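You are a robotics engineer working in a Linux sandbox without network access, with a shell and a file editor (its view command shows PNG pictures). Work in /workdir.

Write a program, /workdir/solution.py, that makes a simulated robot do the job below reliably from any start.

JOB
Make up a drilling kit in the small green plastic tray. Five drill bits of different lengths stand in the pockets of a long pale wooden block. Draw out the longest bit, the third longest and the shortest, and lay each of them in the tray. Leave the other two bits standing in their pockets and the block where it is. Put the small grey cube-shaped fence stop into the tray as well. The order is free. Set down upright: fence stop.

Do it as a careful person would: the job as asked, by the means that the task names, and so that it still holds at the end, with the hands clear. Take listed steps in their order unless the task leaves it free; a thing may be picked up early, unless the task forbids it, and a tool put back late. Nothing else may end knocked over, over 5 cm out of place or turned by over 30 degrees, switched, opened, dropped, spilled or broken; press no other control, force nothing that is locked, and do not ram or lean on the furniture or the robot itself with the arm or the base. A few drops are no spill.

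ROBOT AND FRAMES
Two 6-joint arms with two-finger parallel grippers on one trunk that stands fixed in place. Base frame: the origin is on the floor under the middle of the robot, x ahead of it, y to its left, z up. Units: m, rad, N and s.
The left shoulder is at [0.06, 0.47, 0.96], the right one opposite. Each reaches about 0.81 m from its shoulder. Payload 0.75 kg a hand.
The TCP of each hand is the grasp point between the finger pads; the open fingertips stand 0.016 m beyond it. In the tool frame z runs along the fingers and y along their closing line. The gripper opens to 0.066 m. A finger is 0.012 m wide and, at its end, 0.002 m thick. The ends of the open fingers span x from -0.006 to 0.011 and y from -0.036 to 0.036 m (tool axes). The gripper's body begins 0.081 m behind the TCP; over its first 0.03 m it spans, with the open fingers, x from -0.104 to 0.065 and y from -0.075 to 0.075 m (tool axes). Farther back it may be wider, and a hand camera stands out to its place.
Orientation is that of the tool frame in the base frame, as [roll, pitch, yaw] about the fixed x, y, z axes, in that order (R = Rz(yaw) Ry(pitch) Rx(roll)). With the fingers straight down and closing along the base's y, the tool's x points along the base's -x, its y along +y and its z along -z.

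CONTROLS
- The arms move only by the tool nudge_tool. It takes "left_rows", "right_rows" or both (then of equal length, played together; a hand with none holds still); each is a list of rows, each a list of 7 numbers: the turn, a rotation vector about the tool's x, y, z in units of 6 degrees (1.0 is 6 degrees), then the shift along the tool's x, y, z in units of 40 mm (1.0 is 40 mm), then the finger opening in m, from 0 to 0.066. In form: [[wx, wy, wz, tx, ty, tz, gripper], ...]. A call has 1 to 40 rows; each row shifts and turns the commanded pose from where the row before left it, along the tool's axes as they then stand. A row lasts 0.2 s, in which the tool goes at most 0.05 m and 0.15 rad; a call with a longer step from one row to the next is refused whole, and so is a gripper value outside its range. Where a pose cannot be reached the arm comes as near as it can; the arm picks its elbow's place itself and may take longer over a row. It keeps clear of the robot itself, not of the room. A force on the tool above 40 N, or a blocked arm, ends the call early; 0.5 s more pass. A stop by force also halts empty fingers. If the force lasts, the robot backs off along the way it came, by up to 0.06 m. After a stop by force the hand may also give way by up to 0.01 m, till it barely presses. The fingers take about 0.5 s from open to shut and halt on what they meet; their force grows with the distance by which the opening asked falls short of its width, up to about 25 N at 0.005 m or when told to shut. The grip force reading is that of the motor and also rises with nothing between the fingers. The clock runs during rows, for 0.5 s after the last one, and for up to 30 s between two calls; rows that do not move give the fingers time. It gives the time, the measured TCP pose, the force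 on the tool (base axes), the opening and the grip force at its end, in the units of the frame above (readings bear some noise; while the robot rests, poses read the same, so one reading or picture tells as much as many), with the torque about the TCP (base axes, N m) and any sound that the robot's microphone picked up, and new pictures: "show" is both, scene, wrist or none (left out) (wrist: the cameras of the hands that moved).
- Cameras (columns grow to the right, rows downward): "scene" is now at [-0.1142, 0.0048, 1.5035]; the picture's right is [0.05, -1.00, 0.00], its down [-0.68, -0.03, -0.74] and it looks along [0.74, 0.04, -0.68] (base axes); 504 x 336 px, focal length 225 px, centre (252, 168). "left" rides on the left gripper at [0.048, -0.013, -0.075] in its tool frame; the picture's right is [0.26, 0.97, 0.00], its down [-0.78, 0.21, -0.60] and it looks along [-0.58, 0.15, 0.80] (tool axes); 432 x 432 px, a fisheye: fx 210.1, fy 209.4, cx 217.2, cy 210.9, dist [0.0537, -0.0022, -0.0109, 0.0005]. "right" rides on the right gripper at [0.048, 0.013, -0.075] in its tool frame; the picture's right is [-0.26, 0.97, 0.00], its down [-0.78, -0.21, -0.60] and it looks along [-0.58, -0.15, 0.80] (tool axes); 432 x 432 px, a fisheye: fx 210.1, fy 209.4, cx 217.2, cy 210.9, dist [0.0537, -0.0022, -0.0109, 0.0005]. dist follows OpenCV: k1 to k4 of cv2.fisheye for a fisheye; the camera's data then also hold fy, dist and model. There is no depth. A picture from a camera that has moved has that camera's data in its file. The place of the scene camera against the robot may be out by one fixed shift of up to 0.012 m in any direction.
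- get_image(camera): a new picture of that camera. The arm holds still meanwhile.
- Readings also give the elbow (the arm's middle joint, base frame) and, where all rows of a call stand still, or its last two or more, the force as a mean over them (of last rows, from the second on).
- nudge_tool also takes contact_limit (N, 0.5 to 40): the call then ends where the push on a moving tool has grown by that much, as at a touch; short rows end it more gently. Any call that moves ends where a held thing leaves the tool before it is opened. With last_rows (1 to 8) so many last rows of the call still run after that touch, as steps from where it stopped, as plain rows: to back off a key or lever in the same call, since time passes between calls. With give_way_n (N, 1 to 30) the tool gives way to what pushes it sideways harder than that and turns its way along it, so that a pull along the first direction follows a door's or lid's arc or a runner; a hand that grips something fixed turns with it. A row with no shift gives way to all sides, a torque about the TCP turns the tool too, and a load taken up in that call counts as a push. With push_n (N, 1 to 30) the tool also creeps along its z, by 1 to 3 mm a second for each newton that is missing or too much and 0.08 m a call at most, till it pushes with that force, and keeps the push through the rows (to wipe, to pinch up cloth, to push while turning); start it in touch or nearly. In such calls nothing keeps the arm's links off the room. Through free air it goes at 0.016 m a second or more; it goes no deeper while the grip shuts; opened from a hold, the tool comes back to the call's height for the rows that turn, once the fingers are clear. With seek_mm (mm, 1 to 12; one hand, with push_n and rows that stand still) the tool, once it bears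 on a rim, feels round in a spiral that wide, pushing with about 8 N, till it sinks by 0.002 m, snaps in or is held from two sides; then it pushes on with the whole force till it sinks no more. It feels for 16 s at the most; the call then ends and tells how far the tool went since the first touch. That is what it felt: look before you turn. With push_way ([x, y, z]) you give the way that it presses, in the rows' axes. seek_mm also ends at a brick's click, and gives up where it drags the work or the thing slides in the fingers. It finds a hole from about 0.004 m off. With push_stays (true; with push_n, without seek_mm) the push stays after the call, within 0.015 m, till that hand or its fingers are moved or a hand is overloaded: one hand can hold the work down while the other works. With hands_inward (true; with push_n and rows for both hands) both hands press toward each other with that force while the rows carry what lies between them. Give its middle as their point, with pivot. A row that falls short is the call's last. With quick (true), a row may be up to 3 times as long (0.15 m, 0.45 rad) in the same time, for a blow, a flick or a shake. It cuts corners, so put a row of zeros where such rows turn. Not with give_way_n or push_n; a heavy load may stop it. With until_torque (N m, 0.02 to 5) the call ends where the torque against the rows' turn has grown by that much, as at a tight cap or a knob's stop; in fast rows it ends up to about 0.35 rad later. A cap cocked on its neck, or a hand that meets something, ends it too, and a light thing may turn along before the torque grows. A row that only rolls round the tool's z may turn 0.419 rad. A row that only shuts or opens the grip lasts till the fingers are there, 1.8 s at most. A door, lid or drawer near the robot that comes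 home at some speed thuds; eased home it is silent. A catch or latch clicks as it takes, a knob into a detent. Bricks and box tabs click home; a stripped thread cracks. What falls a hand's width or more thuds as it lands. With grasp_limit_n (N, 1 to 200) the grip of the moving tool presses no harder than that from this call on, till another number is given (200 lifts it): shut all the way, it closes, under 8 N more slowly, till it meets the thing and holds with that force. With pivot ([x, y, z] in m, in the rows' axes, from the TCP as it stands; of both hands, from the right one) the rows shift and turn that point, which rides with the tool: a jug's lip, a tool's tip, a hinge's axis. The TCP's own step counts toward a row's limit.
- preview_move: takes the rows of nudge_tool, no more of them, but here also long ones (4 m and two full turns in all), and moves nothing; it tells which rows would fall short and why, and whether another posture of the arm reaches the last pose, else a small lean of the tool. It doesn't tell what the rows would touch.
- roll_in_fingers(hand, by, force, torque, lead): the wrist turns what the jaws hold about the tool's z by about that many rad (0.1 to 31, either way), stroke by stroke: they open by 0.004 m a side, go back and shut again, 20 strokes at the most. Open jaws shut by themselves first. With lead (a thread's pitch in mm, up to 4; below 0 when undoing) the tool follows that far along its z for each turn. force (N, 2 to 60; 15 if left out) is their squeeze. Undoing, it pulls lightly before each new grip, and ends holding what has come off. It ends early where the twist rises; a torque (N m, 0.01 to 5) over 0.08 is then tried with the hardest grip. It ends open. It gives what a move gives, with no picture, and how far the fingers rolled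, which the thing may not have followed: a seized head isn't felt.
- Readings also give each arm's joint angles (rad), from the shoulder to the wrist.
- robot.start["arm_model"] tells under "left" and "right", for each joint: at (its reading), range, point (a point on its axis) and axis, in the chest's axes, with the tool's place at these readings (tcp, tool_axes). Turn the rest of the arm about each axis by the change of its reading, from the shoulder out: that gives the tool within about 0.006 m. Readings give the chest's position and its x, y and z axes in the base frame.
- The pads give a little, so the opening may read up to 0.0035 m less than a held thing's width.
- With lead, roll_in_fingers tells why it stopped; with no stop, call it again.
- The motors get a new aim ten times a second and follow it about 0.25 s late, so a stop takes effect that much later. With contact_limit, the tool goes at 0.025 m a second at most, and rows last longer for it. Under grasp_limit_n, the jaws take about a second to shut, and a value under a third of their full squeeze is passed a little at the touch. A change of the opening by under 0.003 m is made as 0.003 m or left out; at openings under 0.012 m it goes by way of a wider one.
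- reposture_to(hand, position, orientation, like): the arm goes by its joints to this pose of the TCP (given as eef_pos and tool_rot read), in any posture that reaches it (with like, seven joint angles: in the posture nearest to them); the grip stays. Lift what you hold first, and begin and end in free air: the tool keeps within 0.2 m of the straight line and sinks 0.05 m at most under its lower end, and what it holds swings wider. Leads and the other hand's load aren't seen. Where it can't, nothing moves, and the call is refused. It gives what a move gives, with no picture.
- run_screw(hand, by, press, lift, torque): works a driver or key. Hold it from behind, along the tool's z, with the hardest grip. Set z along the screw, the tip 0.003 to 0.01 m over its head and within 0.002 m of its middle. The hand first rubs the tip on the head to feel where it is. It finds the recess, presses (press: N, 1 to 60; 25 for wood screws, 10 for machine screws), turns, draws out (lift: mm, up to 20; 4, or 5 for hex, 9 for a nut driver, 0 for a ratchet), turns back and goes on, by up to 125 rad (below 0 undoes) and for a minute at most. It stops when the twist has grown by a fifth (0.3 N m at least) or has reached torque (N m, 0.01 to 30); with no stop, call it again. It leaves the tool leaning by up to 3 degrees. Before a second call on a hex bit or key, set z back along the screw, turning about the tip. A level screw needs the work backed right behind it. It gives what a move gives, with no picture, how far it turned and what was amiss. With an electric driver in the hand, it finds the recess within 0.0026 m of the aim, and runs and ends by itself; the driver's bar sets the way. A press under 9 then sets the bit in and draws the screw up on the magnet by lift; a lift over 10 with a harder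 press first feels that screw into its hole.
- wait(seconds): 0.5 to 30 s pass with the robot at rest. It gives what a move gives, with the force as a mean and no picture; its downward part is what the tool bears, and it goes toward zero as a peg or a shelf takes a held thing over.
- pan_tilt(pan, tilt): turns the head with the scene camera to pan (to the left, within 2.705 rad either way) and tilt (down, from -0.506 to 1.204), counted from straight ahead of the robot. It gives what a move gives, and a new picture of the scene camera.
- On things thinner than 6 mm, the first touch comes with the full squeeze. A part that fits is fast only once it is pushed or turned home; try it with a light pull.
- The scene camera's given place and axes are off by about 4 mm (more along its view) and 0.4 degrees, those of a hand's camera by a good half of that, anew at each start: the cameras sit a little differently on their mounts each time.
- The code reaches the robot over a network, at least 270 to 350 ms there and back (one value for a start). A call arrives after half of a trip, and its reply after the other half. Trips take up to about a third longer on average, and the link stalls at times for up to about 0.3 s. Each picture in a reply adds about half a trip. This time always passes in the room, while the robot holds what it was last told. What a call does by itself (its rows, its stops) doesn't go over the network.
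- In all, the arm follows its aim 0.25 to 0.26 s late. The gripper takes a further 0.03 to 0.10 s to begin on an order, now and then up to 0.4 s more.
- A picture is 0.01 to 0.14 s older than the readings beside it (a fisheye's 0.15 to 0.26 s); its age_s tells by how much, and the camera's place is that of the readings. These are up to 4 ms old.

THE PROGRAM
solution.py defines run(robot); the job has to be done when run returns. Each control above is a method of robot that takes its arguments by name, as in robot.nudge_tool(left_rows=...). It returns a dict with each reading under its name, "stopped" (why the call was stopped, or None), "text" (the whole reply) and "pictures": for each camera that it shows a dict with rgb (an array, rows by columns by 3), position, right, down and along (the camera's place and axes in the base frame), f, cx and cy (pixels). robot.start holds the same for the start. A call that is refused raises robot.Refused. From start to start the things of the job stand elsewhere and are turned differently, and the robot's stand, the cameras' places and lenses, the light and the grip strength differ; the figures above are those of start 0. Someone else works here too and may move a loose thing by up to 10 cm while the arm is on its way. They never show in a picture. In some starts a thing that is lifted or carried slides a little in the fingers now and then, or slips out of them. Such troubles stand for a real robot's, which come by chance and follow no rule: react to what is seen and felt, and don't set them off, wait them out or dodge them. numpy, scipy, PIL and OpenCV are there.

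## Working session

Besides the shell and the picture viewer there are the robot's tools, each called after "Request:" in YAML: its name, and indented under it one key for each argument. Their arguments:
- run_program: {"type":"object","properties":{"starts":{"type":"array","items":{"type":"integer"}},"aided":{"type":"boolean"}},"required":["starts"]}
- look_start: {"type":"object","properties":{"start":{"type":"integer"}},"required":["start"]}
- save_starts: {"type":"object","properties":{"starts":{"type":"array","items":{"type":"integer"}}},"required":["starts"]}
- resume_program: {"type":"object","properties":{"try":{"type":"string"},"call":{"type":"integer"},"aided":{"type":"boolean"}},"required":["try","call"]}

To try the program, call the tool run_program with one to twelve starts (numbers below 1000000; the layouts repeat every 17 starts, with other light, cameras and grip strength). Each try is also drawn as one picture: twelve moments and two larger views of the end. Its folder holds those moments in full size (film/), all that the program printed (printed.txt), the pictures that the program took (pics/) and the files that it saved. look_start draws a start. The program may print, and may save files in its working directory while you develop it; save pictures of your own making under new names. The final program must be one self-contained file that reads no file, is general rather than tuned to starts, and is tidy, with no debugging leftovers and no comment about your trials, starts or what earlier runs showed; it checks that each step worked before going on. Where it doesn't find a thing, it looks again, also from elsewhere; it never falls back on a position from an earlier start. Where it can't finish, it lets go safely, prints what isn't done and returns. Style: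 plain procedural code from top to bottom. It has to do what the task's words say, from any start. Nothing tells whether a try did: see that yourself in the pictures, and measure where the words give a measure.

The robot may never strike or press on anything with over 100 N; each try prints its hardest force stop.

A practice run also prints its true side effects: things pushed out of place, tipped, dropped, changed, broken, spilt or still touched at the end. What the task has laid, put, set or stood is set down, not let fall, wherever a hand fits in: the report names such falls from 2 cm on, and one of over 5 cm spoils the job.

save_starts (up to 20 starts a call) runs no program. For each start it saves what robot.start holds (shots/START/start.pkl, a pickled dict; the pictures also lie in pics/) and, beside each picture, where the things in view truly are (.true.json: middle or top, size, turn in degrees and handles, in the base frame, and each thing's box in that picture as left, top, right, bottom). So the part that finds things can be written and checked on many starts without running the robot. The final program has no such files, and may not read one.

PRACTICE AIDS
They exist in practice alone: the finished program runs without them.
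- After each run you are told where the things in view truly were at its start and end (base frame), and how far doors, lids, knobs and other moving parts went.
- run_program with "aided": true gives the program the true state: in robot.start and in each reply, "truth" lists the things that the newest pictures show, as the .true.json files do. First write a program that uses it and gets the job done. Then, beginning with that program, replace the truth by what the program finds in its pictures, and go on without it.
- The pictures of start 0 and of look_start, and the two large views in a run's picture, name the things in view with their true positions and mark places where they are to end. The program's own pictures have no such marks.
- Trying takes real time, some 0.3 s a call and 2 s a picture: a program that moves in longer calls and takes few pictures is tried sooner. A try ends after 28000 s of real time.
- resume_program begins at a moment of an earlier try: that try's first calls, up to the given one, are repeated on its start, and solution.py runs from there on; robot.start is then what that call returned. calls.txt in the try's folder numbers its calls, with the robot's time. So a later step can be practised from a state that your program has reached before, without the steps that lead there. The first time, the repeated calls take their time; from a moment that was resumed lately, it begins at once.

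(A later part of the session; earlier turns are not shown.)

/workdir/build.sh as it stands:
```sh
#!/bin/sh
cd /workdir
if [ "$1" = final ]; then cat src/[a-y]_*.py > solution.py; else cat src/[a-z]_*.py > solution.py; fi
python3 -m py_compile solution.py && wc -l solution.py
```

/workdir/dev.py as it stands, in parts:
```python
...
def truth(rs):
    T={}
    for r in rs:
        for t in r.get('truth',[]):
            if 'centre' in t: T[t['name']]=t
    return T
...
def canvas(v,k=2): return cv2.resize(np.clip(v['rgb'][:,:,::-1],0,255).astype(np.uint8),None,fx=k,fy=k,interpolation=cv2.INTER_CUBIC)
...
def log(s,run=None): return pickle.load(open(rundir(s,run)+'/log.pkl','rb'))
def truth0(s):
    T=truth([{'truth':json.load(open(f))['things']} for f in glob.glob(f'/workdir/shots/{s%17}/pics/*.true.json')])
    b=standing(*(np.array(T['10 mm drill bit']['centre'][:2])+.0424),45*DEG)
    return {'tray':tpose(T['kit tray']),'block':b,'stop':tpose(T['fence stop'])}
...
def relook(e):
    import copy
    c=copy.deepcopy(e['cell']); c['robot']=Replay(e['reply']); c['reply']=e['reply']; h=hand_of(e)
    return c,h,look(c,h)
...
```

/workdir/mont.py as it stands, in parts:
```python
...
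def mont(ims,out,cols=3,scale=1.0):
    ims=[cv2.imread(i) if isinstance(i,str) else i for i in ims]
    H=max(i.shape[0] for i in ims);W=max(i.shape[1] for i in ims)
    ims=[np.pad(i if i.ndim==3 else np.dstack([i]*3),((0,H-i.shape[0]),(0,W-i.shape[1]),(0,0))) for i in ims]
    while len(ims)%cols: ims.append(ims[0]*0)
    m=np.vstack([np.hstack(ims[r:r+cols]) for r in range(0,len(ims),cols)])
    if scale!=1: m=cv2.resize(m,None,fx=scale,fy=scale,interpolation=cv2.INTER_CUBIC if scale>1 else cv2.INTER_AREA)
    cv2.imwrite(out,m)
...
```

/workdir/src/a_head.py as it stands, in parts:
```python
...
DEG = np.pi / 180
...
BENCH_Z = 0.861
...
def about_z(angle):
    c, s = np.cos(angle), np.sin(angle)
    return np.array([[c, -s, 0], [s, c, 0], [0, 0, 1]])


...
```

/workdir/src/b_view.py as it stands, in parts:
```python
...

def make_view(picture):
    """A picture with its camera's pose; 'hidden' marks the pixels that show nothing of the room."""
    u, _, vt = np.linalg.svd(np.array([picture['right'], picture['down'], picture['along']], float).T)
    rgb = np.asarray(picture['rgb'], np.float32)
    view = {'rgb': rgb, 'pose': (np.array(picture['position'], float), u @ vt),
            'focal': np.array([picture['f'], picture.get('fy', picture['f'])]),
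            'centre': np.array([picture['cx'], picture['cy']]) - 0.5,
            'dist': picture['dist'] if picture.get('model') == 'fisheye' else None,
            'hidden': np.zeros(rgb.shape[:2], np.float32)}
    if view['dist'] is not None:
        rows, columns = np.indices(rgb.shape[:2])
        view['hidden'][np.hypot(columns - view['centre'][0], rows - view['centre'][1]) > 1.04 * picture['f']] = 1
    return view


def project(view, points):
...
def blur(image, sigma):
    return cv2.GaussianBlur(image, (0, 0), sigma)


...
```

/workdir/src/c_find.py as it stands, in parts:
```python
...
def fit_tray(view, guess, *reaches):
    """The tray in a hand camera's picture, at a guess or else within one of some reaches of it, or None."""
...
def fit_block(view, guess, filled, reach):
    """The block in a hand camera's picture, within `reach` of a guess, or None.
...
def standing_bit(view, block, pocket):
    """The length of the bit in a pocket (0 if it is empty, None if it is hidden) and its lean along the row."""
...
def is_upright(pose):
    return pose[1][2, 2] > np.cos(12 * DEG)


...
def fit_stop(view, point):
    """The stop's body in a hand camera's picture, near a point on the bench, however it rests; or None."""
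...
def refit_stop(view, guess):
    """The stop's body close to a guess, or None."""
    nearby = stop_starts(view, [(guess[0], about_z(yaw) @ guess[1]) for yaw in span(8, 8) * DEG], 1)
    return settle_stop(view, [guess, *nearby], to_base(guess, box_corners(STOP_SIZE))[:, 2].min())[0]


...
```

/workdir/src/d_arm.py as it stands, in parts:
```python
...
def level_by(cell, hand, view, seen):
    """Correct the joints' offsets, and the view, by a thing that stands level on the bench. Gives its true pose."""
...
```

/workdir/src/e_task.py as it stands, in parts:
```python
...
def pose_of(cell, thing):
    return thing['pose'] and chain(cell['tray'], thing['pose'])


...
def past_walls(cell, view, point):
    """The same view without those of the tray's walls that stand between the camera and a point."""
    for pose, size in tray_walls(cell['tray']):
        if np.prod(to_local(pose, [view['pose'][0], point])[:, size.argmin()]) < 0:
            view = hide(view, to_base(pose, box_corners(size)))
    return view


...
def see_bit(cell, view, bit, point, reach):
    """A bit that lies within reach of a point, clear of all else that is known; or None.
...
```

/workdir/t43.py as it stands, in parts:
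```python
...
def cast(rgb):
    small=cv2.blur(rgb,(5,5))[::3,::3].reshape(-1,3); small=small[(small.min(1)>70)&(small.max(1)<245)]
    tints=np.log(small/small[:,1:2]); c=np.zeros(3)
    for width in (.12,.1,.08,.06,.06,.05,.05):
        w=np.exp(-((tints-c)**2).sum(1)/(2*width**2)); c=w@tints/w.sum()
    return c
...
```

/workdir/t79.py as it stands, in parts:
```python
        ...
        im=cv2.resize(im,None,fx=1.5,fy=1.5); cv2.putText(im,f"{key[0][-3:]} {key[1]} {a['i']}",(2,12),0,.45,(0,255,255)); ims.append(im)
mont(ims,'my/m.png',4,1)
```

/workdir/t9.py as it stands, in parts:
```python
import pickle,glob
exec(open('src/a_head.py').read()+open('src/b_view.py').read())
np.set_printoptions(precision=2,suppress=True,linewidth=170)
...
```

```bash
cd /workdir && python3 - <<'E'
p='src/a_head.py'; s=open(p).read()
s=s.replace('''def make_view(picture):
''','''def balanced(rgb):
    """A picture without its colour cast. In a room of wood and greens, the coolest parts are the grey ones."""
    colours = blur(rgb, 1.5).reshape(-1, 3)
    colours = colours[(colours.mean(1) > 35) & (colours.max(1) < 230)] + 1
    ratios = colours / colours[:, 1:2]
    coolness = ratios[:, 2] * np.sqrt(ratios[:, 0])
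    grey = np.median(ratios[coolness >= np.percentile(coolness, 83)], 0)
    return np.minimum(rgb * grey.mean() / grey, 255)


def make_view(picture):
''')
s=s.replace("rgb = np.asarray(picture['rgb'], np.float32)\n","rgb = balanced(np.asarray(picture['rgb'], np.float32))\n")
open(p,'w').write(s)
E
cat > reg.py <<'E'
"""replay of the perception on logged pictures:  reg.py MODE STRIDE RUNS..."""
from dev import *
import collections, copy
from multiprocessing import Pool
cv2.setNumThreads(1)
MODE=sys.argv[1]; STRIDE=int(sys.argv[2]); KINDS=os.environ.get('KINDS','').split()
_bal=balanced
def aug(rgb):
    for m in MODE.split('+'):
        if m=='warm': rgb=rgb*np.float32([1.2,1,.88])
        if m=='cool': rgb=rgb*np.float32([.87,1,1.12])
        if m=='bright': rgb=rgb*1.25
        if m=='dark': rgb=rgb*.7
        if m=='pale': rgb=rgb.mean(2,keepdims=True)*.3+rgb*.7
        if m=='blur': rgb=blur(rgb,1.1)
        if m=='noise': rgb=rgb+np.random.default_rng(1).normal(0,3,rgb.shape).astype(np.float32)
    rgb=np.clip(rgb,0,255)
    return rgb if 'old' in MODE else _bal(rgb)
balanced=aug
G=[]; _refine=refine
def refine(*a):
    o=_refine(*a); G.append((o[0],int(o[1].sum()),o[1].mean() if len(o[1]) else 0)); return o
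M=[]; _flb=fit_lying_bit
def fit_lying_bit(*a):
    o=_flb(*a); M.append(o[1]); return o
def share(p): return next((g[2] for g in G if p is not None and np.allclose(g[0][0],p[0])),0)
def dist(p,q): return np.nan if p is None or q is None else np.linalg.norm(p[0]-q[0])*1000
def one(d):
    L=pickle.load(open(d+'/log.pkl','rb')); out=[]; rng=np.random.default_rng(0); n=collections.Counter(); s=int(d.split('start')[1])
    for i,e in enumerate(L,1):
        if not e['reply'].get('pictures') or 'scene' in e['reply']['pictures']: continue
        w=[x.split(':')[0] for x in e['where']]; notes={x[0]:x[1] for x in e['notes']}
        kind='tray' if 'find_tray' in w else 'stop' if 'find_stop' in w else 'block' if 'find_block' in w else 'near block' if 'see_block' in w else 'over tray' if 'put_in_tray' in w else 'near stop' if 'refit_stop' in notes else None
        if kind is None or (KINDS and kind not in KINDS): continue
        n[kind]+=1
        if (n[kind]+s)%STRIDE or n[kind]>12: continue
        del G[:]; c,h,v=relook(e); tag=f'{d[5:8]}/{s}/{i}'
        if G: out.append(('fingers',tag,G[0][2],0))
        jit=lambda p,a=.008:(p[0]+rng.normal(0,a,3)*[1,1,.4],about_z(rng.normal(0,2)*DEG)@p[1])
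        if kind=='tray' and notes.get('fit_tray'):
            p=fit_tray(v,jit(notes['fit_tray']),.036,.12); out.append((kind,tag,share(p),dist(p,notes['fit_tray'])))
            if p:
                c['tray']=level_by(c,h,v,p)
                for t in c['things'][1:]:
                    if t['put']:
                        del M[:]; see_bit(c,v,t,pose_of(c,t)[0],.015); out.append(('bit '+t['name'][:5],tag,M[0],0))
                t=c['things'][0]
                if t['put'] and 'not_showing' in w:
                    l=pose_of(c,t); p=refit_stop(past_walls(c,v,l[0]),l); out.append(('stop again',tag,share(p),dist(p,l)))
        if kind=='stop':
            ref=notes.get('fit_stop'); T=truth([e['reply']]).get('fence stop')
            if ref is None and (T is None or h=='left'): continue
            pt=(ref[0] if ref else np.array(T['centre']))+rng.normal(0,.008,3); pt[2]=BENCH_Z+.003
            p=fit_stop(past_walls(c,v,pt),pt); out.append((kind,tag,share(p) if p and is_upright(p) else 0,dist(p,ref)))
        if kind=='near stop' and notes['refit_stop']:
            l=pose_of(c,c['things'][0]); p=refit_stop(past_walls(c,v,l[0]),l); out.append((kind,tag,share(p),dist(p,notes['refit_stop'])))
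        if kind=='block' and notes.get('fit_block'):
            p=fit_block(v,jit(notes['fit_block']),None,.04); out.append((kind,tag,share(p),dist(p,notes['fit_block'])))
            if p:
                l=[standing_bit(v,p,k)[0] for k in range(7)]; old=[x[1][0] for x in e['notes'] if x[0]=='standing_bit']
                ok=[bool(a) for a in l]==[bool(a) for a in old]
                out.append(('lengths',tag,float(ok),max(abs(a-b)*1000 for a,b in zip(l[1:6],(.084,.09,.096,.108,.12)) if a) if ok else np.nan))
        if kind=='near block' and notes.get('fit_block'):
            p=fit_block(v,c['block'],[k for k,(_,le) in c['standing'].items() if abs(le)<.07],.018); out.append((kind,tag,share(p),dist(p,notes['fit_block'])))
        if kind=='over tray' and notes.get('fit_tray'):
            p=fit_tray(v,c['tray']); out.append((kind,tag,share(p),dist(p,notes['fit_tray'])))
    return out
if __name__=='__main__':
    D=sorted(sum([glob.glob(f'runs/{r}_start*' if '_' not in r else f'runs/{r}') for r in sys.argv[3:]],[]))
    R=sum(Pool(2).map(one,D,1),[]); print('==',MODE)
    for k in sorted({r[0] for r in R}):
        Q=sorted([r for r in R if r[0]==k],key=lambda r:r[2]); X=np.array([r[2:] for r in Q],float); j=np.argmax(np.nan_to_num(X[:,1]))
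        print(f'{k:11s} n {len(Q):3d} none {int((X[:,0]==0).sum())} med {np.median(X[:,0]):.2f} p10 {np.percentile(X[:,0],10):.2f} low',*[f'{r[1]}:{r[2]:.2f}' for r in Q[:3]],f'| d med {np.nanmedian(X[:,1]):.1f} max {X[j,1]:.1f} {Q[j][1]}')
E
export OMP_NUM_THREADS=1 OPENBLAS_NUM_THREADS=1; time python3 reg.py old 1 016 027 028 2>&1 | tail -16;  python3 reg.py new 1 016 027 028 2>&1 | tail -16
```

```text
Traceback (most recent call last):
  File "/workdir/reg.py", line 7, in <module>
    _bal=balanced
         ^^^^^^^^
NameError: name 'balanced' is not defined
Traceback (most recent call last):
  File "/workdir/reg.py", line 7, in <module>
    _bal=balanced
         ^^^^^^^^
NameError: name 'balanced' is not defined
real	0m0.661s
user	0m0.566s
sys	0m0.080s
```

```bash
cd /workdir && grep -n "def make_view" src/*.py; python3 - <<'E'
p='src/b_view.py'; s=open(p).read()
assert 'def make_view(picture):\n' in s
s=s.replace('''def make_view(picture):
''','''def balanced(rgb):
    """A picture without its colour cast. In a room of wood and greens, the coolest parts are the grey ones."""
    colours = blur(rgb, 1.5).reshape(-1, 3)
    colours = colours[(colours.mean(1) > 35) & (colours.max(1) < 230)] + 1
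    ratios = colours / colours[:, 1:2]
    coolness = ratios[:, 2] * np.sqrt(ratios[:, 0])
    grey = np.median(ratios[coolness >= np.percentile(coolness, 83)], 0)
    return np.minimum(rgb * grey.mean() / grey, 255)


def make_view(picture):
''')
s=s.replace("rgb = np.asarray(picture['rgb'], np.float32)\n","rgb = balanced(np.asarray(picture['rgb'], np.float32))\n")
open(p,'w').write(s)
E
export OMP_NUM_THREADS=1 OPENBLAS_NUM_THREADS=1; time python3 reg.py old 1 016 027 028 2>&1 | tail -16;  python3 reg.py new 1 016 027 028 2>&1 | tail -16
```

```text
src/b_view.py:4:def make_view(picture):
                                                                                        ~^^^
IndexError: list index out of range
"""

The above exception was the direct cause of the following exception:

Traceback (most recent call last):
  File "/workdir/reg.py", line 70, in <module>
    R=sum(Pool(2).map(one,D,1),[]); print('==',MODE)
          ~~~~~~~~~~~^^^^^^^^^
IndexError: list index out of range
                                                                                        ~^^^
IndexError: list index out of range
"""

The above exception was the direct cause of the following exception:

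Traceback (most recent call last):
  File "/workdir/reg.py", line 70, in <module>
    R=sum(Pool(2).map(one,D,1),[]); print('==',MODE)
          ~~~~~~~~~~~^^^^^^^^^
IndexError: list index out of range
real	2m21.917s
user	4m21.937s
sys	0m6.750s
```

```bash
cd /workdir && sed -i 's/^balanced=aug/import dev; dev.balanced=aug/; s/^def share(p)/dev.refine=refine; dev.fit_lying_bit=fit_lying_bit\ndef share(p)/' reg.py && export OMP_NUM_THREADS=1 OPENBLAS_NUM_THREADS=1; time python3 reg.py old 1 027 028 2>&1 | tail -16;  python3 reg.py new 1 027 028 2>&1 | tail -16
```

```text
== old
bit longe   n  53 none 0 med 0.73 p10 0.58 low 028/177/219:0.34 028/177/229:0.35 028/177/224:0.36 | d med 0.0 max 0.0 028/177/219
bit short   n  27 none 0 med 0.61 p10 0.49 low 028/177/219:0.39 028/177/224:0.41 028/177/229:0.42 | d med 0.0 max 0.0 028/177/219
bit third   n  40 none 0 med 0.70 p10 0.57 low 028/177/219:0.46 028/177/229:0.48 028/177/224:0.51 | d med 0.0 max 0.0 028/177/219
block       n 108 none 0 med 1.00 p10 1.00 low 028/175/7:0.98 027/135/7:1.00 027/135/11:1.00 | d med 0.2 max 0.7 028/185/55
fingers     n 267 none 0 med 0.97 p10 0.87 low 028/170/175:0.81 028/185/7:0.82 027/152/185:0.83 | d med 0.0 max 0.0 028/170/175
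lengths     n 108 none 0 med 1.00 p10 1.00 low 027/135/7:1.00 027/135/11:1.00 027/135/15:1.00 | d med 2.0 max 9.0 027/152/7
near block  n 126 none 0 med 0.99 p10 0.97 low 028/182/133:0.90 028/173/124:0.91 028/170/75:0.93 | d med 0.0 max 0.0 027/152/156
near stop   n  16 none 0 med 0.97 p10 0.86 low 027/144/51:0.82 027/144/55:0.83 027/152/54:0.89 | d med 0.0 max 0.0 027/144/51
over tray   n  55 none 0 med 0.92 p10 0.86 low 028/177/208:0.74 028/177/175:0.77 028/177/107:0.80 | d med 0.0 max 0.0 028/177/208
stop        n  43 none 7 med 0.98 p10 0.00 low 028/180/19:0.00 028/180/42:0.00 028/180/65:0.00 | d med 0.0 max 1.4 028/175/44
stop again  n  13 none 0 med 0.96 p10 0.84 low 028/177/224:0.83 028/175/157:0.83 028/178/181:0.84 | d med 3.6 max 11.1 028/177/224
tray        n  91 none 0 med 0.88 p10 0.83 low 028/177/116:0.80 028/177/185:0.81 028/177/224:0.81 | d med 0.0 max 0.3 028/170/14
Still running in the background as job /tmp/bash_jobs.1000/19285667e643 (pid 9306).
real	6m23.554s
user	10m0.950s
sys	0m13.341s
```

```bash
tail -13 /tmp/bash_jobs.1000/19285667e643/stdout
```

```text
== new
bit longe   n  53 none 0 med 0.69 p10 0.59 low 028/183/102:0.55 028/183/174:0.57 028/183/134:0.57 | d med 0.0 max 0.0 028/183/102
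bit short   n  27 none 0 med 0.64 p10 0.59 low 028/177/219:0.55 027/135/164:0.58 028/171/164:0.59 | d med 0.0 max 0.0 028/177/219
bit third   n  40 none 0 med 0.72 p10 0.63 low 028/183/134:0.60 028/177/219:0.61 028/183/169:0.62 | d med 0.0 max 0.0 028/183/134
block       n 108 none 0 med 1.00 p10 1.00 low 028/175/7:0.98 027/135/7:1.00 027/135/11:1.00 | d med 0.2 max 0.7 028/185/55
fingers     n 267 none 0 med 0.97 p10 0.87 low 028/170/175:0.81 028/185/7:0.82 027/152/185:0.83 | d med 0.0 max 0.0 028/170/175
lengths     n 108 none 0 med 1.00 p10 1.00 low 027/135/7:1.00 027/135/11:1.00 027/135/15:1.00 | d med 2.0 max 9.0 027/152/7
near block  n 126 none 0 med 0.99 p10 0.97 low 028/182/133:0.90 028/173/124:0.91 028/170/75:0.93 | d med 0.0 max 0.0 027/152/156
near stop   n  16 none 0 med 0.97 p10 0.85 low 027/144/51:0.82 028/173/27:0.84 027/144/55:0.86 | d med 0.1 max 0.8 028/182/26
over tray   n  55 none 0 med 0.92 p10 0.88 low 028/170/86:0.83 028/171/85:0.83 028/173/80:0.85 | d med 0.2 max 1.9 028/177/175
stop        n  43 none 0 med 0.99 p10 0.90 low 027/152/40:0.85 027/152/27:0.86 027/135/27:0.87 | d med 0.3 max 2.0 028/182/19
stop again  n  13 none 0 med 0.95 p10 0.84 low 028/175/157:0.81 027/135/164:0.84 028/178/181:0.84 | d med 4.1 max 10.4 028/170/170
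tray        n  91 none 0 med 0.89 p10 0.87 low 028/170/67:0.84 027/144/135:0.86 027/144/78:0.86 | d med 0.4 max 4.1 028/180/14
```

```bash
cd /workdir && cat > reg2.py <<'E'
"""scene spotters on logged pictures: reg2.py MODE RUNS"""
from reg import *
def one2(d):
    L=pickle.load(open(d+'/log.pkl','rb')); s=int(d.split('start')[1]); T=truth0(s); out=[]
    e=next(e for e in L if 'scene' in (e['reply'].get('pictures') or {}))
    v=make_view(e['reply']['pictures']['scene'])
    for k,f in (('tray',spot_trays),('block',spot_blocks),('stop',spot_stops)):
        g=f(v); ds=[np.linalg.norm((p[0]-T[k][0])[:2]) for p in g]
        r=next((j for j,x in enumerate(ds) if x<.035),None)
        out.append((k,s,r,len(g),ds[r]*1000 if r is not None else np.nan))
    return out
if __name__=='__main__':
    D=sorted(sum([glob.glob(f'runs/{r}_start*') for r in sys.argv[3:]],[]))
    R=sum(Pool(2).map(one2,D,1),[]); print('== scene',MODE)
    for k in ('tray','block','stop'):
        Q=[r for r in R if r[0]==k]; print(k,len(Q),'not first',[(r[1],r[2]) for r in Q if r[2]!=0],'mean count %.1f'%np.mean([r[3] for r in Q]),'max err %.0f'%np.nanmax([r[4] for r in Q]))
E
export OMP_NUM_THREADS=1 OPENBLAS_NUM_THREADS=1; (for m in old new warm cool bright dark+noise pale blur; do python3 reg2.py $m 1 015 016 027 028; done; for m in bright pale blur dark+noise; do python3 reg.py $m 3 027 028; done) > my/reg.txt 2>&1; cat my/reg.txt
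```

```text
Still running in the background as job /tmp/bash_jobs.1000/53511eb00d30 (pid 9425).
```

```bash
cat /workdir/my/reg.txt | cut -c1-210
```

```text
== scene old
tray 30 not first [] mean count 1.0 max err 25
block 30 not first [] mean count 3.0 max err 25
stop 30 not first [(175, None)] mean count 2.2 max err 26
== scene new
tray 30 not first [] mean count 1.0 max err 22
block 30 not first [] mean count 3.0 max err 25
stop 30 not first [(132, 1)] mean count 1.8 max err 31
== scene warm
tray 30 not first [] mean count 1.0 max err 22
block 30 not first [] mean count 3.0 max err 25
stop 30 not first [(154, None), (132, 1), (182, None)] mean count 1.8 max err 31
== scene cool
tray 30 not first [] mean count 1.0 max err 22
block 30 not first [] mean count 3.0 max err 25
stop 30 not first [(154, None), (132, 1), (182, None)] mean count 1.8 max err 35
== scene bright
tray 30 not first [(154, None), (156, None), (178, None), (182, None)] mean count 1.0 max err 22
block 30 not first [(154, 1)] mean count 3.0 max err 25
stop 30 not first [(154, 1), (132, None), (170, 1)] mean count 2.5 max err 26
== scene dark+noise
tray 30 not first [] mean count 1.0 max err 22
block 30 not first [] mean count 2.9 max err 25
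stop 30 not first [] mean count 2.1 max err 30
== scene pale
tray 30 not first [] mean count 1.0 max err 22
block 30 not first [] mean count 3.0 max err 25
stop 30 not first [] mean count 2.1 max err 35
== scene blur
tray 30 not first [] mean count 1.0 max err 22
block 30 not first [(135, None), (140, None), (154, None), (135, None), (183, None)] mean count 1.3 max err 34
stop 30 not first [(132, 1)] mean count 1.8 max err 23
== bright
bit longe   n  19 none 0 med 0.73 p10 0.61 low 028/183/102:0.58 028/183/174:0.59 027/152/142:0.62 | d med 0.0 max 0.0 028/183/102
bit short   n   8 none 0 med 0.67 p10 0.64 low 027/135/164:0.63 028/171/164:0.65 028/183/174:0.65 | d med 0.0 max 0.0 027/135/164
bit third   n  13 none 0 med 0.76 p10 0.71 low 028/183/174:0.67 028/177/224:0.70 028/170/128:0.73 | d med 0.0 max 0.0 028/183/174
block       n  35 none 0 med 1.00 p10 1.00 low 027/135/15:1.00 027/135/131:1.00 027/144/15:1.00 | d med 0.5 max 1.5 028/173/7
fingers     n  87 none 0 med 0.97 p10 0.88 low 027/152/185:0.85 028/170/14:0.85 028/171/53:0.85 | d med 0.0 max 0.0 027/152/185
lengths     n  35 none 0 med 1.00 p10 1.00 low 027/135/15:1.00 027/135/131:1.00 027/144/15:1.00 | d med 2.0 max 9.0 027/152/7
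near block  n  42 none 0 med 0.98 p10 0.92 low 028/170/136:0.85 028/173/124:0.89 028/182/133:0.89 | d med 0.1 max 0.4 028/183/118
near stop   n   6 none 0 med 0.91 p10 0.83 low 028/173/27:0.80 027/144/55:0.85 028/170/27:0.90 | d med 0.7 max 1.3 028/185/26
over tray   n  19 none 0 med 0.92 p10 0.89 low 028/175/84:0.86 028/182/146:0.86 027/150/134:0.89 | d med 1.1 max 6.1 028/175/84
stop        n  14 none 0 med 0.97 p10 0.85 low 027/152/27:0.75 028/180/72:0.84 028/180/141:0.88 | d med 0.2 max 2.3 028/185/19
stop again  n   6 none 0 med 0.90 p10 0.86 low 027/135/164:0.84 027/144/174:0.87 028/177/224:0.87 | d med 4.5 max 10.2 028/171/164
tray        n  30 none 0 med 0.89 p10 0.87 low 027/144/174:0.85 027/144/107:0.86 028/170/128:0.87 | d med 1.4 max 4.1 028/182/125
== pale
bit longe   n  19 none 0 med 0.59 p10 0.49 low 028/183/102:0.45 028/183/174:0.47 027/152/142:0.50 | d med 0.0 max 0.0 028/183/102
bit short   n   8 none 0 med 0.53 p10 0.49 low 027/135/164:0.48 028/171/164:0.49 028/177/224:0.50 | d med 0.0 max 0.0 027/135/164
bit third   n  13 none 0 med 0.61 p10 0.54 low 028/183/174:0.53 028/177/224:0.53 027/152/142:0.57 | d med 0.0 max 0.0 028/183/174
block       n  35 none 0 med 1.00 p10 1.00 low 027/135/15:1.00 027/135/131:1.00 027/144/15:1.00 | d med 0.2 max 0.5 028/170/133
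fingers     n  87 none 0 med 0.97 p10 0.87 low 028/185/7:0.82 027/152/185:0.83 028/173/58:0.83 | d med 0.0 max 0.0 028/185/7
lengths     n  35 none 0 med 1.00 p10 1.00 low 027/135/15:1.00 027/135/131:1.00 027/144/15:1.00 | d med 2.0 max 9.0 027/152/7
near block  n  42 none 0 med 0.98 p10 0.95 low 028/173/124:0.90 028/182/133:0.90 028/170/136:0.93 | d med 0.0 max 0.1 028/185/135
near stop   n   6 none 0 med 0.95 p10 0.82 low 027/144/55:0.82 028/173/27:0.83 028/185/26:0.95 | d med 0.3 max 0.7 028/182/26
over tray   n  19 none 0 med 0.93 p10 0.90 low 028/171/116:0.89 028/177/175:0.89 027/150/134:0.90 | d med 0.3 max 2.0 028/177/175
stop        n  14 none 0 med 1.00 p10 0.96 low 027/152/27:0.75 028/173/19:0.95 027/150/45:0.96 | d med 0.4 max 2.0 028/182/19
stop again  n   6 none 0 med 0.95 p10 0.85 low 028/177/224:0.84 027/135/164:0.85 028/183/174:0.93 | d med 4.3 max 9.9 028/171/164
tray        n  30 none 0 med 0.89 p10 0.87 low 027/144/174:0.85 027/144/107:0.86 028/170/128:0.86 | d med 0.3 max 3.4 028/180/37
== blur
bit longe   n  19 none 0 med 0.64 p10 0.57 low 028/183/102:0.51 028/183/174:0.54 027/152/142:0.58 | d med 0.0 max 0.0 028/183/102
bit short   n   8 none 0 med 0.57 p10 0.53 low 027/135/164:0.53 028/177/224:0.54 028/171/164:0.54 | d med 0.0 max 0.0 027/135/164
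bit third   n  13 none 0 med 0.65 p10 0.59 low 028/183/174:0.58 028/177/224:0.59 027/152/142:0.62 | d med 0.0 max 0.0 028/183/174
block       n  35 none 0 med 1.00 p10 1.00 low 027/135/15:1.00 027/135/131:1.00 027/144/15:1.00 | d med 0.5 max 1.2 028/182/7
fingers     n  87 none 0 med 0.97 p10 0.86 low 027/152/185:0.81 027/152/7:0.82 028/170/14:0.84 | d med 0.0 max 0.0 027/152/185
lengths     n  35 none 0 med 1.00 p10 1.00 low 027/135/15:1.00 027/135/131:1.00 027/144/15:1.00 | d med 1.0 max 9.0 027/152/7
near block  n  42 none 0 med 0.98 p10 0.92 low 028/170/75:0.89 028/182/133:0.89 028/170/136:0.90 | d med 0.1 max 0.4 027/150/160
near stop   n   6 none 0 med 0.97 p10 0.89 low 027/144/55:0.87 028/173/27:0.91 028/185/26:0.96 | d med 0.6 max 1.5 028/182/26
over tray   n  19 none 0 med 0.93 p10 0.90 low 028/171/116:0.89 027/150/134:0.89 028/170/154:0.90 | d med 0.7 max 1.8 028/177/175
stop        n  14 none 0 med 0.99 p10 0.97 low 027/152/27:0.79 028/173/19:0.96 027/150/45:0.98 | d med 0.5 max 2.3 028/182/19
stop again  n   6 none 0 med 0.96 p10 0.87 low 027/135/164:0.85 028/177/224:0.89 028/183/174:0.94 | d med 3.2 max 9.8 028/171/164
tray        n  30 none 0 med 0.89 p10 0.87 low 027/144/107:0.86 027/144/174:0.86 028/170/128:0.87 | d med 0.9 max 3.2 028/180/37
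== dark+noise
bit longe   n  19 none 0 med 0.59 p10 0.49 low 028/183/102:0.43 028/183/174:0.48 027/152/142:0.50 | d med 0.0 max 0.0 028/183/102
bit short   n   8 none 0 med 0.53 p10 0.49 low 027/135/164:0.48 028/171/164:0.49 028/177/224:0.49 | d med 0.0 max 0.0 027/135/164
bit third   n  13 none 0 med 0.62 p10 0.53 low 028/183/174:0.51 027/152/142:0.53 028/177/224:0.53 | d med 0.0 max 0.0 028/183/174
block       n  35 none 0 med 1.00 p10 1.00 low 027/135/15:1.00 027/135/131:1.00 027/144/15:1.00 | d med 0.8 max 2.5 028/185/7
fingers     n  87 none 0 med 0.97 p10 0.85 low 028/185/7:0.77 027/144/55:0.80 027/152/7:0.82 | d med 0.0 max 0.0 028/185/7
lengths     n  35 none 0 med 1.00 p10 1.00 low 027/135/15:1.00 027/135/131:1.00 027/144/15:1.00 | d med 2.0 max 9.0 027/152/7
near block  n  42 none 0 med 0.98 p10 0.95 low 028/173/124:0.90 028/182/133:0.90 028/170/75:0.93 | d med 0.0 max 0.2 028/177/201
near stop   n   6 none 0 med 0.95 p10 0.82 low 028/173/27:0.80 027/144/55:0.83 028/170/27:0.93 | d med 0.6 max 1.8 028/170/27
over tray   n  19 none 0 med 0.93 p10 0.90 low 028/171/116:0.87 028/177/175:0.89 027/144/126:0.91 | d med 0.5 max 1.8 028/177/175
stop        n  14 none 0 med 0.96 p10 0.93 low 027/152/27:0.82 027/150/45:0.92 028/180/141:0.94 | d med 1.0 max 2.7 027/152/72
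stop again  n   6 none 0 med 0.93 p10 0.87 low 028/177/224:0.83 027/135/164:0.92 028/183/174:0.92 | d med 5.3 max 8.2 028/171/164
tray        n  30 none 0 med 0.89 p10 0.87 low 027/144/174:0.86 027/144/107:0.86 028/175/62:0.87 | d med 1.0 max 4.7 028/180/37
```

```bash
cd /workdir && cat > t82.py <<'E'
import sys; sys.argv=['x','new','1']
import reg
from reg import *
ims=[]
for run,s,mode in (('015',154,'warm'),('028',182,'warm'),('016',132,'new'),('028',175,'new'),('028',178,'bright'),('015',156,'bright'),('028',183,'blur'),('015',140,'blur')):
    reg.MODE=mode; L=log(s,run); T=truth0(s)
    e=next(e for e in L if 'scene' in (e['reply'].get('pictures') or {})); v=make_view(e['reply']['pictures']['scene'])
    im=canvas(v,4); c=project(v,np.array([.56,-.06,.87]))*4
    for f,col in ((spot_trays,(0,255,0)),(spot_blocks,(255,0,0)),(spot_stops,(0,0,255))):
        for j,p in enumerate(f(v)): cv2.putText(im,str(j),tuple((project(v,p[0])*4).astype(int)),0,.6,col,2)
    im=im[int(c[1]-170):int(c[1]+150),int(c[0]-230):int(c[0]+230)].copy(); cv2.putText(im,f'{s} {mode}',(4,14),0,.5,(0,255,255)); ims.append(im)
mont(ims,'my/m.png',4,.9)
E
python3 t82.py
```

```text
(no output)
```

View /workdir/my/m.png

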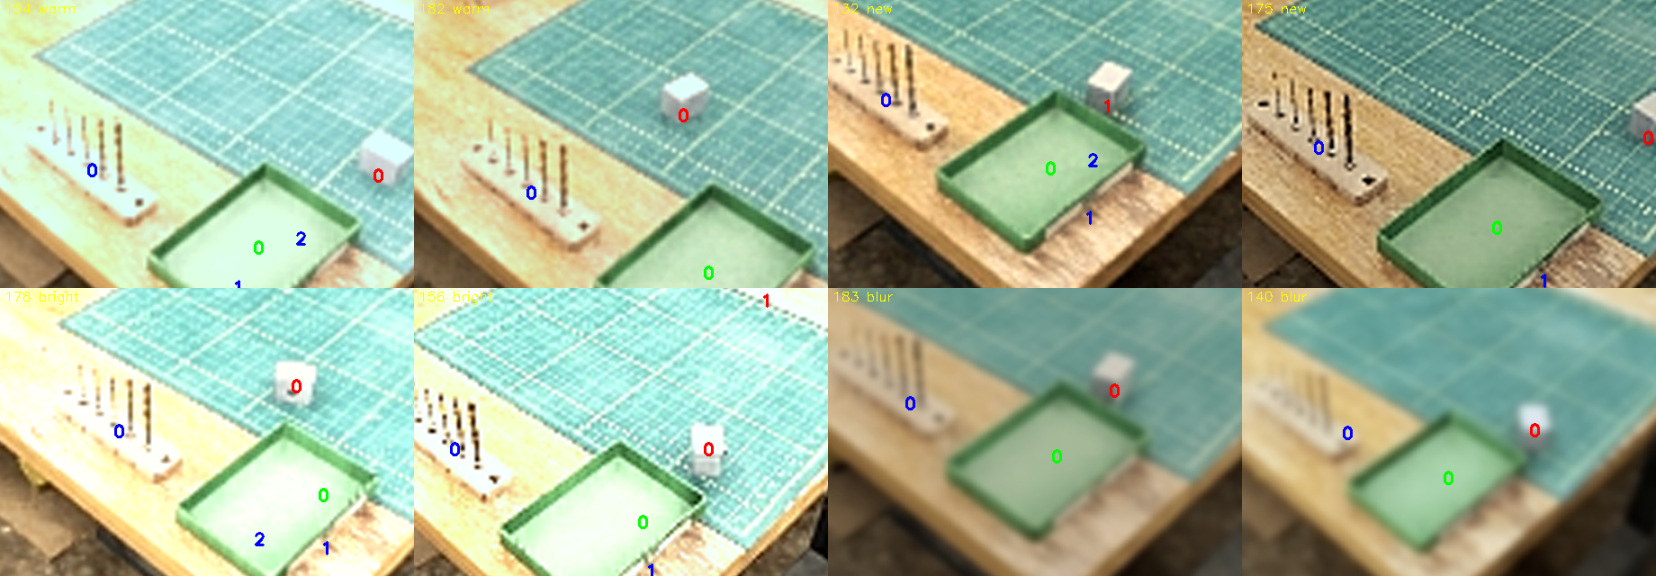

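```bash
cd /workdir && ./build.sh
```

```text
1582 solution.py
```

Request:
run_program:
  starts: [180,177,219,234,284,205,254,224,296,238,227,212]
  aided: true

```text
start 180: the program ran to its end; ended at 430 s after 189 calls; force stops 0; side effects: none; picture: runs/031_start180/film.png
truly, at the start (base frame, m): 10 mm drill bit middle [0.573, 0.05, 0.924], turned -135.0 degrees; kit tray top [0.495, -0.099, 0.866], turned -45.0 degrees; 6 mm drill bit middle [0.615, 0.092, 0.912], turned -135.0 degrees; 4 mm drill bit middle [0.658, 0.134, 0.906], turned -135.0 degrees; fence stop middle [0.593, -0.247, 0.884], turned -11.0 degrees; kit tray middle [0.495, -0.099, 0.877], turned -45.0 degrees; 8 mm drill bit middle [0.594, 0.071, 0.918], turned -135.0 degrees; drill bit block middle [0.615, 0.092, 0.872], turned -135.0 degrees; 5 mm drill bit middle [0.636, 0.113, 0.909], turned -135.0 degrees
truly, at the end (base frame, m): 10 mm drill bit middle [0.512, -0.068, 0.87], turned 50.0 degrees; kit tray top [0.495, -0.099, 0.866], turned -45.0 degrees; 6 mm drill bit middle [0.475, -0.076, 0.869], turned 45.0 degrees; 4 mm drill bit middle [0.45, -0.089, 0.868], turned 45.0 degrees; fence stop middle [0.516, -0.149, 0.887], turned 20.0 degrees
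Trouble: the fence stop is no longer where it was.
The kit is made up.
calls 189 pictures 36

start 177: the program ran to its end; ended at 397 s after 170 calls; force stops 0; side effects: none; picture: runs/031_start177/film.png
truly, at the start (base frame, m): 10 mm drill bit middle [0.537, 0.085, 0.924], turned -135.0 degrees; kit tray top [0.46, -0.064, 0.866], turned -45.0 degrees; fence stop middle [0.608, -0.221, 0.884], turned -29.0 degrees; kit tray middle [0.459, -0.063, 0.877], turned -45.0 degrees; 8 mm drill bit middle [0.559, 0.106, 0.918], turned -135.0 degrees; drill bit block middle [0.58, 0.127, 0.872], turned -135.0 degrees
truly, at the end (base frame, m): 10 mm drill bit middle [0.476, -0.034, 0.87], turned 49.0 degrees; kit tray top [0.46, -0.063, 0.866], turned -45.0 degrees; 6 mm drill bit middle [0.446, -0.037, 0.869], turned 51.0 degrees; 4 mm drill bit middle [0.422, -0.056, 0.868], turned 46.0 degrees; fence stop middle [0.477, -0.114, 0.887], turned -71.0 degrees
The kit is made up.
calls 170 pictures 33

start 219: the program ran to its end; ended at 376 s after 162 calls; force stops 0; side effects: none; picture: runs/031_start219/film.png
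truly, at the start (base frame, m): 10 mm drill bit middle [0.502, 0.12, 0.924], turned -135.0 degrees; kit tray top [0.424, -0.028, 0.866], turned -45.0 degrees; 6 mm drill bit middle [0.544, 0.163, 0.912], turned -135.0 degrees; 4 mm drill bit middle [0.587, 0.205, 0.906], turned -135.0 degrees; fence stop middle [0.575, -0.131, 0.884], turned 154.0 degrees; 8 mm drill bit middle [0.523, 0.142, 0.918], turned -135.0 degrees; 5 mm drill bit middle [0.566, 0.184, 0.909], turned -135.0 degrees; kit tray middle [0.424, -0.028, 0.877], turned -45.0 degrees; drill bit block middle [0.544, 0.163, 0.872], turned -135.0 degrees
truly, at the end (base frame, m): 10 mm drill bit middle [0.441, 0.0, 0.87], turned 49.0 degrees; kit tray top [0.424, -0.028, 0.866], turned -45.0 degrees; 6 mm drill bit middle [0.407, -0.007, 0.869], turned 44.0 degrees; 4 mm drill bit middle [0.389, -0.025, 0.869], turned 45.0 degrees; fence stop middle [0.455, -0.073, 0.888], turned 110.0 degrees
The kit is made up.
calls 162 pictures 33

start 234: the program ran to its end; ended at 397 s after 176 calls; force stops 0; side effects: none; picture: runs/031_start234/film.png
truly, at the start (base frame, m): 10 mm drill bit middle [0.608, 0.085, 0.924], turned -135.0 degrees; kit tray top [0.53, -0.064, 0.866], turned -45.0 degrees; 6 mm drill bit middle [0.651, 0.127, 0.912], turned -135.0 degrees; 4 mm drill bit middle [0.693, 0.17, 0.906], turned -135.0 degrees; fence stop middle [0.66, -0.146, 0.884], turned 147.0 degrees; kit tray middle [0.53, -0.063, 0.877], turned -45.0 degrees; 8 mm drill bit middle [0.629, 0.106, 0.918], turned -135.0 degrees; drill bit block middle [0.651, 0.127, 0.872], turned -135.0 degrees; 5 mm drill bit middle [0.672, 0.149, 0.909], turned -135.0 degrees
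truly, at the end (base frame, m): 10 mm drill bit middle [0.547, -0.031, 0.87], turned 59.0 degrees; kit tray top [0.53, -0.064, 0.866], turned -45.0 degrees; 6 mm drill bit middle [0.511, -0.041, 0.869], turned 54.0 degrees; 4 mm drill bit middle [0.489, -0.053, 0.868], turned 55.0 degrees; fence stop middle [0.556, -0.113, 0.887], turned 110.0 degrees
The kit is made up.
calls 176 pictures 34

start 284: the program ran to its end; ended at 403 s after 182 calls; force stops 0; side effects: none; picture: runs/031_start284/film.png
truly, at the start (base frame, m): 10 mm drill bit middle [0.467, 0.014, 0.924], turned -135.0 degrees; kit tray top [0.389, -0.134, 0.866], turned -45.0 degrees; 6 mm drill bit middle [0.509, 0.057, 0.912], turned -135.0 degrees; 4 mm drill bit middle [0.552, 0.099, 0.906], turned -135.0 degrees; fence stop middle [0.67, -0.139, 0.884], turned 126.0 degrees; 8 mm drill bit middle [0.488, 0.035, 0.918], turned -135.0 degrees; kit tray middle [0.389, -0.134, 0.877], turned -45.0 degrees; 5 mm drill bit middle [0.53, 0.078, 0.909], turned -135.0 degrees; drill bit block middle [0.509, 0.057, 0.872], turned -135.0 degrees
truly, at the end (base frame, m): 10 mm drill bit middle [0.406, -0.103, 0.87], turned 50.0 degrees; kit tray top [0.389, -0.134, 0.866], turned -45.0 degrees; 6 mm drill bit middle [0.374, -0.112, 0.869], turned 45.0 degrees; 4 mm drill bit middle [0.351, -0.128, 0.869], turned 45.0 degrees; fence stop middle [0.414, -0.18, 0.887], turned 110.0 degrees
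Trouble: the fence stop is no longer where it was.
The kit is made up.
calls 182 pictures 36

start 205: the program ran to its end; ended at 369 s after 164 calls; force stops 0; side effects: none; picture: runs/031_start205/film.png
truly, at the start (base frame, m): 10 mm drill bit middle [0.502, 0.05, 0.924], turned -135.0 degrees; kit tray top [0.424, -0.099, 0.866], turned -45.0 degrees; fence stop middle [0.555, -0.269, 0.884], turned 45.0 degrees; kit tray middle [0.424, -0.099, 0.877], turned -45.0 degrees; 8 mm drill bit middle [0.523, 0.071, 0.918], turned -135.0 degrees; drill bit block middle [0.544, 0.092, 0.872], turned -135.0 degrees
truly, at the end (base frame, m): 10 mm drill bit middle [0.444, -0.064, 0.87], turned 49.0 degrees; kit tray top [0.424, -0.099, 0.866], turned -45.0 degrees; 6 mm drill bit middle [0.408, -0.074, 0.869], turned 44.0 degrees; 4 mm drill bit middle [0.388, -0.092, 0.869], turned 45.0 degrees; fence stop middle [0.447, -0.151, 0.887], turned 126.0 degrees
The kit is made up.
calls 164 pictures 33

start 254: the program ran to its end; ended at 389 s after 176 calls; force stops 0; side effects: none; picture: runs/031_start254/film.png
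truly, at the start (base frame, m): 10 mm drill bit middle [0.573, 0.05, 0.924], turned -135.0 degrees; kit tray top [0.495, -0.099, 0.866], turned -45.0 degrees; 6 mm drill bit middle [0.615, 0.092, 0.912], turned -135.0 degrees; 4 mm drill bit middle [0.658, 0.134, 0.906], turned -135.0 degrees; fence stop middle [0.635, -0.158, 0.884], turned -47.0 degrees; kit tray middle [0.495, -0.099, 0.877], turned -45.0 degrees; 8 mm drill bit middle [0.594, 0.071, 0.918], turned -135.0 degrees
truly, at the end (base frame, m): 10 mm drill bit middle [0.509, -0.069, 0.87], turned 50.0 degrees; kit tray top [0.495, -0.099, 0.866], turned -45.0 degrees; 6 mm drill bit middle [0.475, -0.073, 0.869], turned 50.0 degrees; 4 mm drill bit middle [0.451, -0.089, 0.868], turned 45.0 degrees; fence stop middle [0.511, -0.149, 0.887], turned -70.0 degrees
The kit is made up.
calls 176 pictures 35

start 224: the program ran to its end; ended at 361 s after 160 calls; force stops 0; side effects: none; picture: runs/031_start224/film.png
truly, at the start (base frame, m): 10 mm drill bit middle [0.502, 0.12, 0.924], turned -135.0 degrees; kit tray top [0.424, -0.028, 0.866], turned -45.0 degrees; 6 mm drill bit middle [0.544, 0.163, 0.912], turned -135.0 degrees; 4 mm drill bit middle [0.587, 0.205, 0.906], turned -135.0 degrees; fence stop middle [0.53, -0.159, 0.884], turned -6.0 degrees; kit tray middle [0.424, -0.028, 0.877], turned -45.0 degrees; 8 mm drill bit middle [0.523, 0.141, 0.918], turned -135.0 degrees; drill bit block middle [0.544, 0.163, 0.872], turned -135.0 degrees; 5 mm drill bit middle [0.566, 0.184, 0.909], turned -135.0 degrees
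truly, at the end (base frame, m): 10 mm drill bit middle [0.445, 0.004, 0.87], turned 51.0 degrees; kit tray top [0.424, -0.028, 0.866], turned -45.0 degrees; 6 mm drill bit middle [0.413, -0.002, 0.869], turned 46.0 degrees; 4 mm drill bit middle [0.384, -0.026, 0.869], turned 45.0 degrees; fence stop middle [0.444, -0.076, 0.887], turned 70.0 degrees
The kit is made up.
calls 160 pictures 33

start 296: the program ran to its end; ended at 384 s after 168 calls; force stops 0; side effects: none; picture: runs/031_start296/film.png
truly, at the start (base frame, m): 10 mm drill bit middle [0.537, 0.085, 0.924], turned -135.0 degrees; kit tray top [0.46, -0.064, 0.866], turned -45.0 degrees; 6 mm drill bit middle [0.58, 0.127, 0.912], turned -135.0 degrees; fence stop middle [0.608, -0.221, 0.884], turned -29.0 degrees; kit tray middle [0.459, -0.063, 0.877], turned -45.0 degrees; 8 mm drill bit middle [0.559, 0.106, 0.918], turned -135.0 degrees; drill bit block middle [0.58, 0.127, 0.872], turned -135.0 degrees
truly, at the end (base frame, m): 10 mm drill bit middle [0.475, -0.033, 0.87], turned 50.0 degrees; kit tray top [0.46, -0.064, 0.866], turned -45.0 degrees; 6 mm drill bit middle [0.446, -0.038, 0.869], turned 50.0 degrees; 4 mm drill bit middle [0.419, -0.056, 0.868], turned 46.0 degrees; fence stop middle [0.478, -0.113, 0.887], turned -71.0 degrees
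The kit is made up.
calls 168 pictures 33

start 238: the program ran to its end; ended at 401 s after 175 calls; force stops 0; side effects: none; picture: runs/031_start238/film.png
truly, at the start (base frame, m): 10 mm drill bit middle [0.502, 0.05, 0.924], turned -135.0 degrees; kit tray top [0.424, -0.099, 0.866], turned -45.0 degrees; 6 mm drill bit middle [0.544, 0.092, 0.912], turned -135.0 degrees; 4 mm drill bit middle [0.587, 0.134, 0.906], turned -135.0 degrees; fence stop middle [0.711, -0.198, 0.884], turned 57.0 degrees; 8 mm drill bit middle [0.523, 0.071, 0.918], turned -135.0 degrees; kit tray middle [0.424, -0.099, 0.877], turned -45.0 degrees; 5 mm drill bit middle [0.566, 0.113, 0.909], turned -135.0 degrees; drill bit block middle [0.544, 0.092, 0.872], turned -135.0 degrees
truly, at the end (base frame, m): 10 mm drill bit middle [0.44, -0.066, 0.87], turned 50.0 degrees; kit tray top [0.424, -0.099, 0.866], turned -45.0 degrees; 6 mm drill bit middle [0.406, -0.075, 0.869], turned 45.0 degrees; 4 mm drill bit middle [0.38, -0.088, 0.868], turned 46.0 degrees; fence stop middle [0.446, -0.152, 0.887], turned 46.0 degrees
The kit is made up.
calls 175 pictures 33

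start 227: the program ran to its end; ended at 394 s after 169 calls; force stops 0; side effects: none; picture: runs/031_start227/film.png
truly, at the start (base frame, m): 10 mm drill bit middle [0.467, 0.085, 0.924], turned -135.0 degrees; kit tray top [0.389, -0.064, 0.866], turned -45.0 degrees; 6 mm drill bit middle [0.509, 0.127, 0.912], turned -135.0 degrees; 4 mm drill bit middle [0.552, 0.17, 0.906], turned -135.0 degrees; fence stop middle [0.535, -0.165, 0.884], turned 139.0 degrees; kit tray middle [0.389, -0.063, 0.877], turned -45.0 degrees; 8 mm drill bit middle [0.488, 0.106, 0.918], turned -135.0 degrees; 5 mm drill bit middle [0.53, 0.149, 0.909], turned -135.0 degrees; drill bit block middle [0.509, 0.127, 0.872], turned -135.0 degrees
truly, at the end (base frame, m): 10 mm drill bit middle [0.403, -0.035, 0.87], turned 51.0 degrees; kit tray top [0.389, -0.063, 0.866], turned -45.0 degrees; 6 mm drill bit middle [0.369, -0.041, 0.869], turned 50.0 degrees; 4 mm drill bit middle [0.346, -0.06, 0.868], turned 40.0 degrees; fence stop middle [0.413, -0.111, 0.887], turned 111.0 degrees
The kit is made up.
calls 169 pictures 33

start 212: the program ran to its end; ended at 422 s after 176 calls; force stops 0; side effects: none; picture: runs/031_start212/film.png
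truly, at the start (base frame, m): 10 mm drill bit middle [0.537, 0.014, 0.924], turned -135.0 degrees; kit tray top [0.46, -0.134, 0.866], turned -45.0 degrees; fence stop middle [0.658, -0.178, 0.884], turned -105.0 degrees; kit tray middle [0.459, -0.134, 0.877], turned -45.0 degrees; drill bit block middle [0.58, 0.057, 0.872], turned -135.0 degrees
truly, at the end (base frame, m): 10 mm drill bit middle [0.478, -0.101, 0.87], turned 49.0 degrees; kit tray top [0.46, -0.134, 0.866], turned -45.0 degrees; 6 mm drill bit middle [0.443, -0.109, 0.869], turned 44.0 degrees; 4 mm drill bit middle [0.415, -0.126, 0.868], turned 45.0 degrees; fence stop middle [0.479, -0.184, 0.887], turned -72.0 degrees
Trouble: something is in the way of the left hand.
The kit is made up.
calls 176 pictures 34
```

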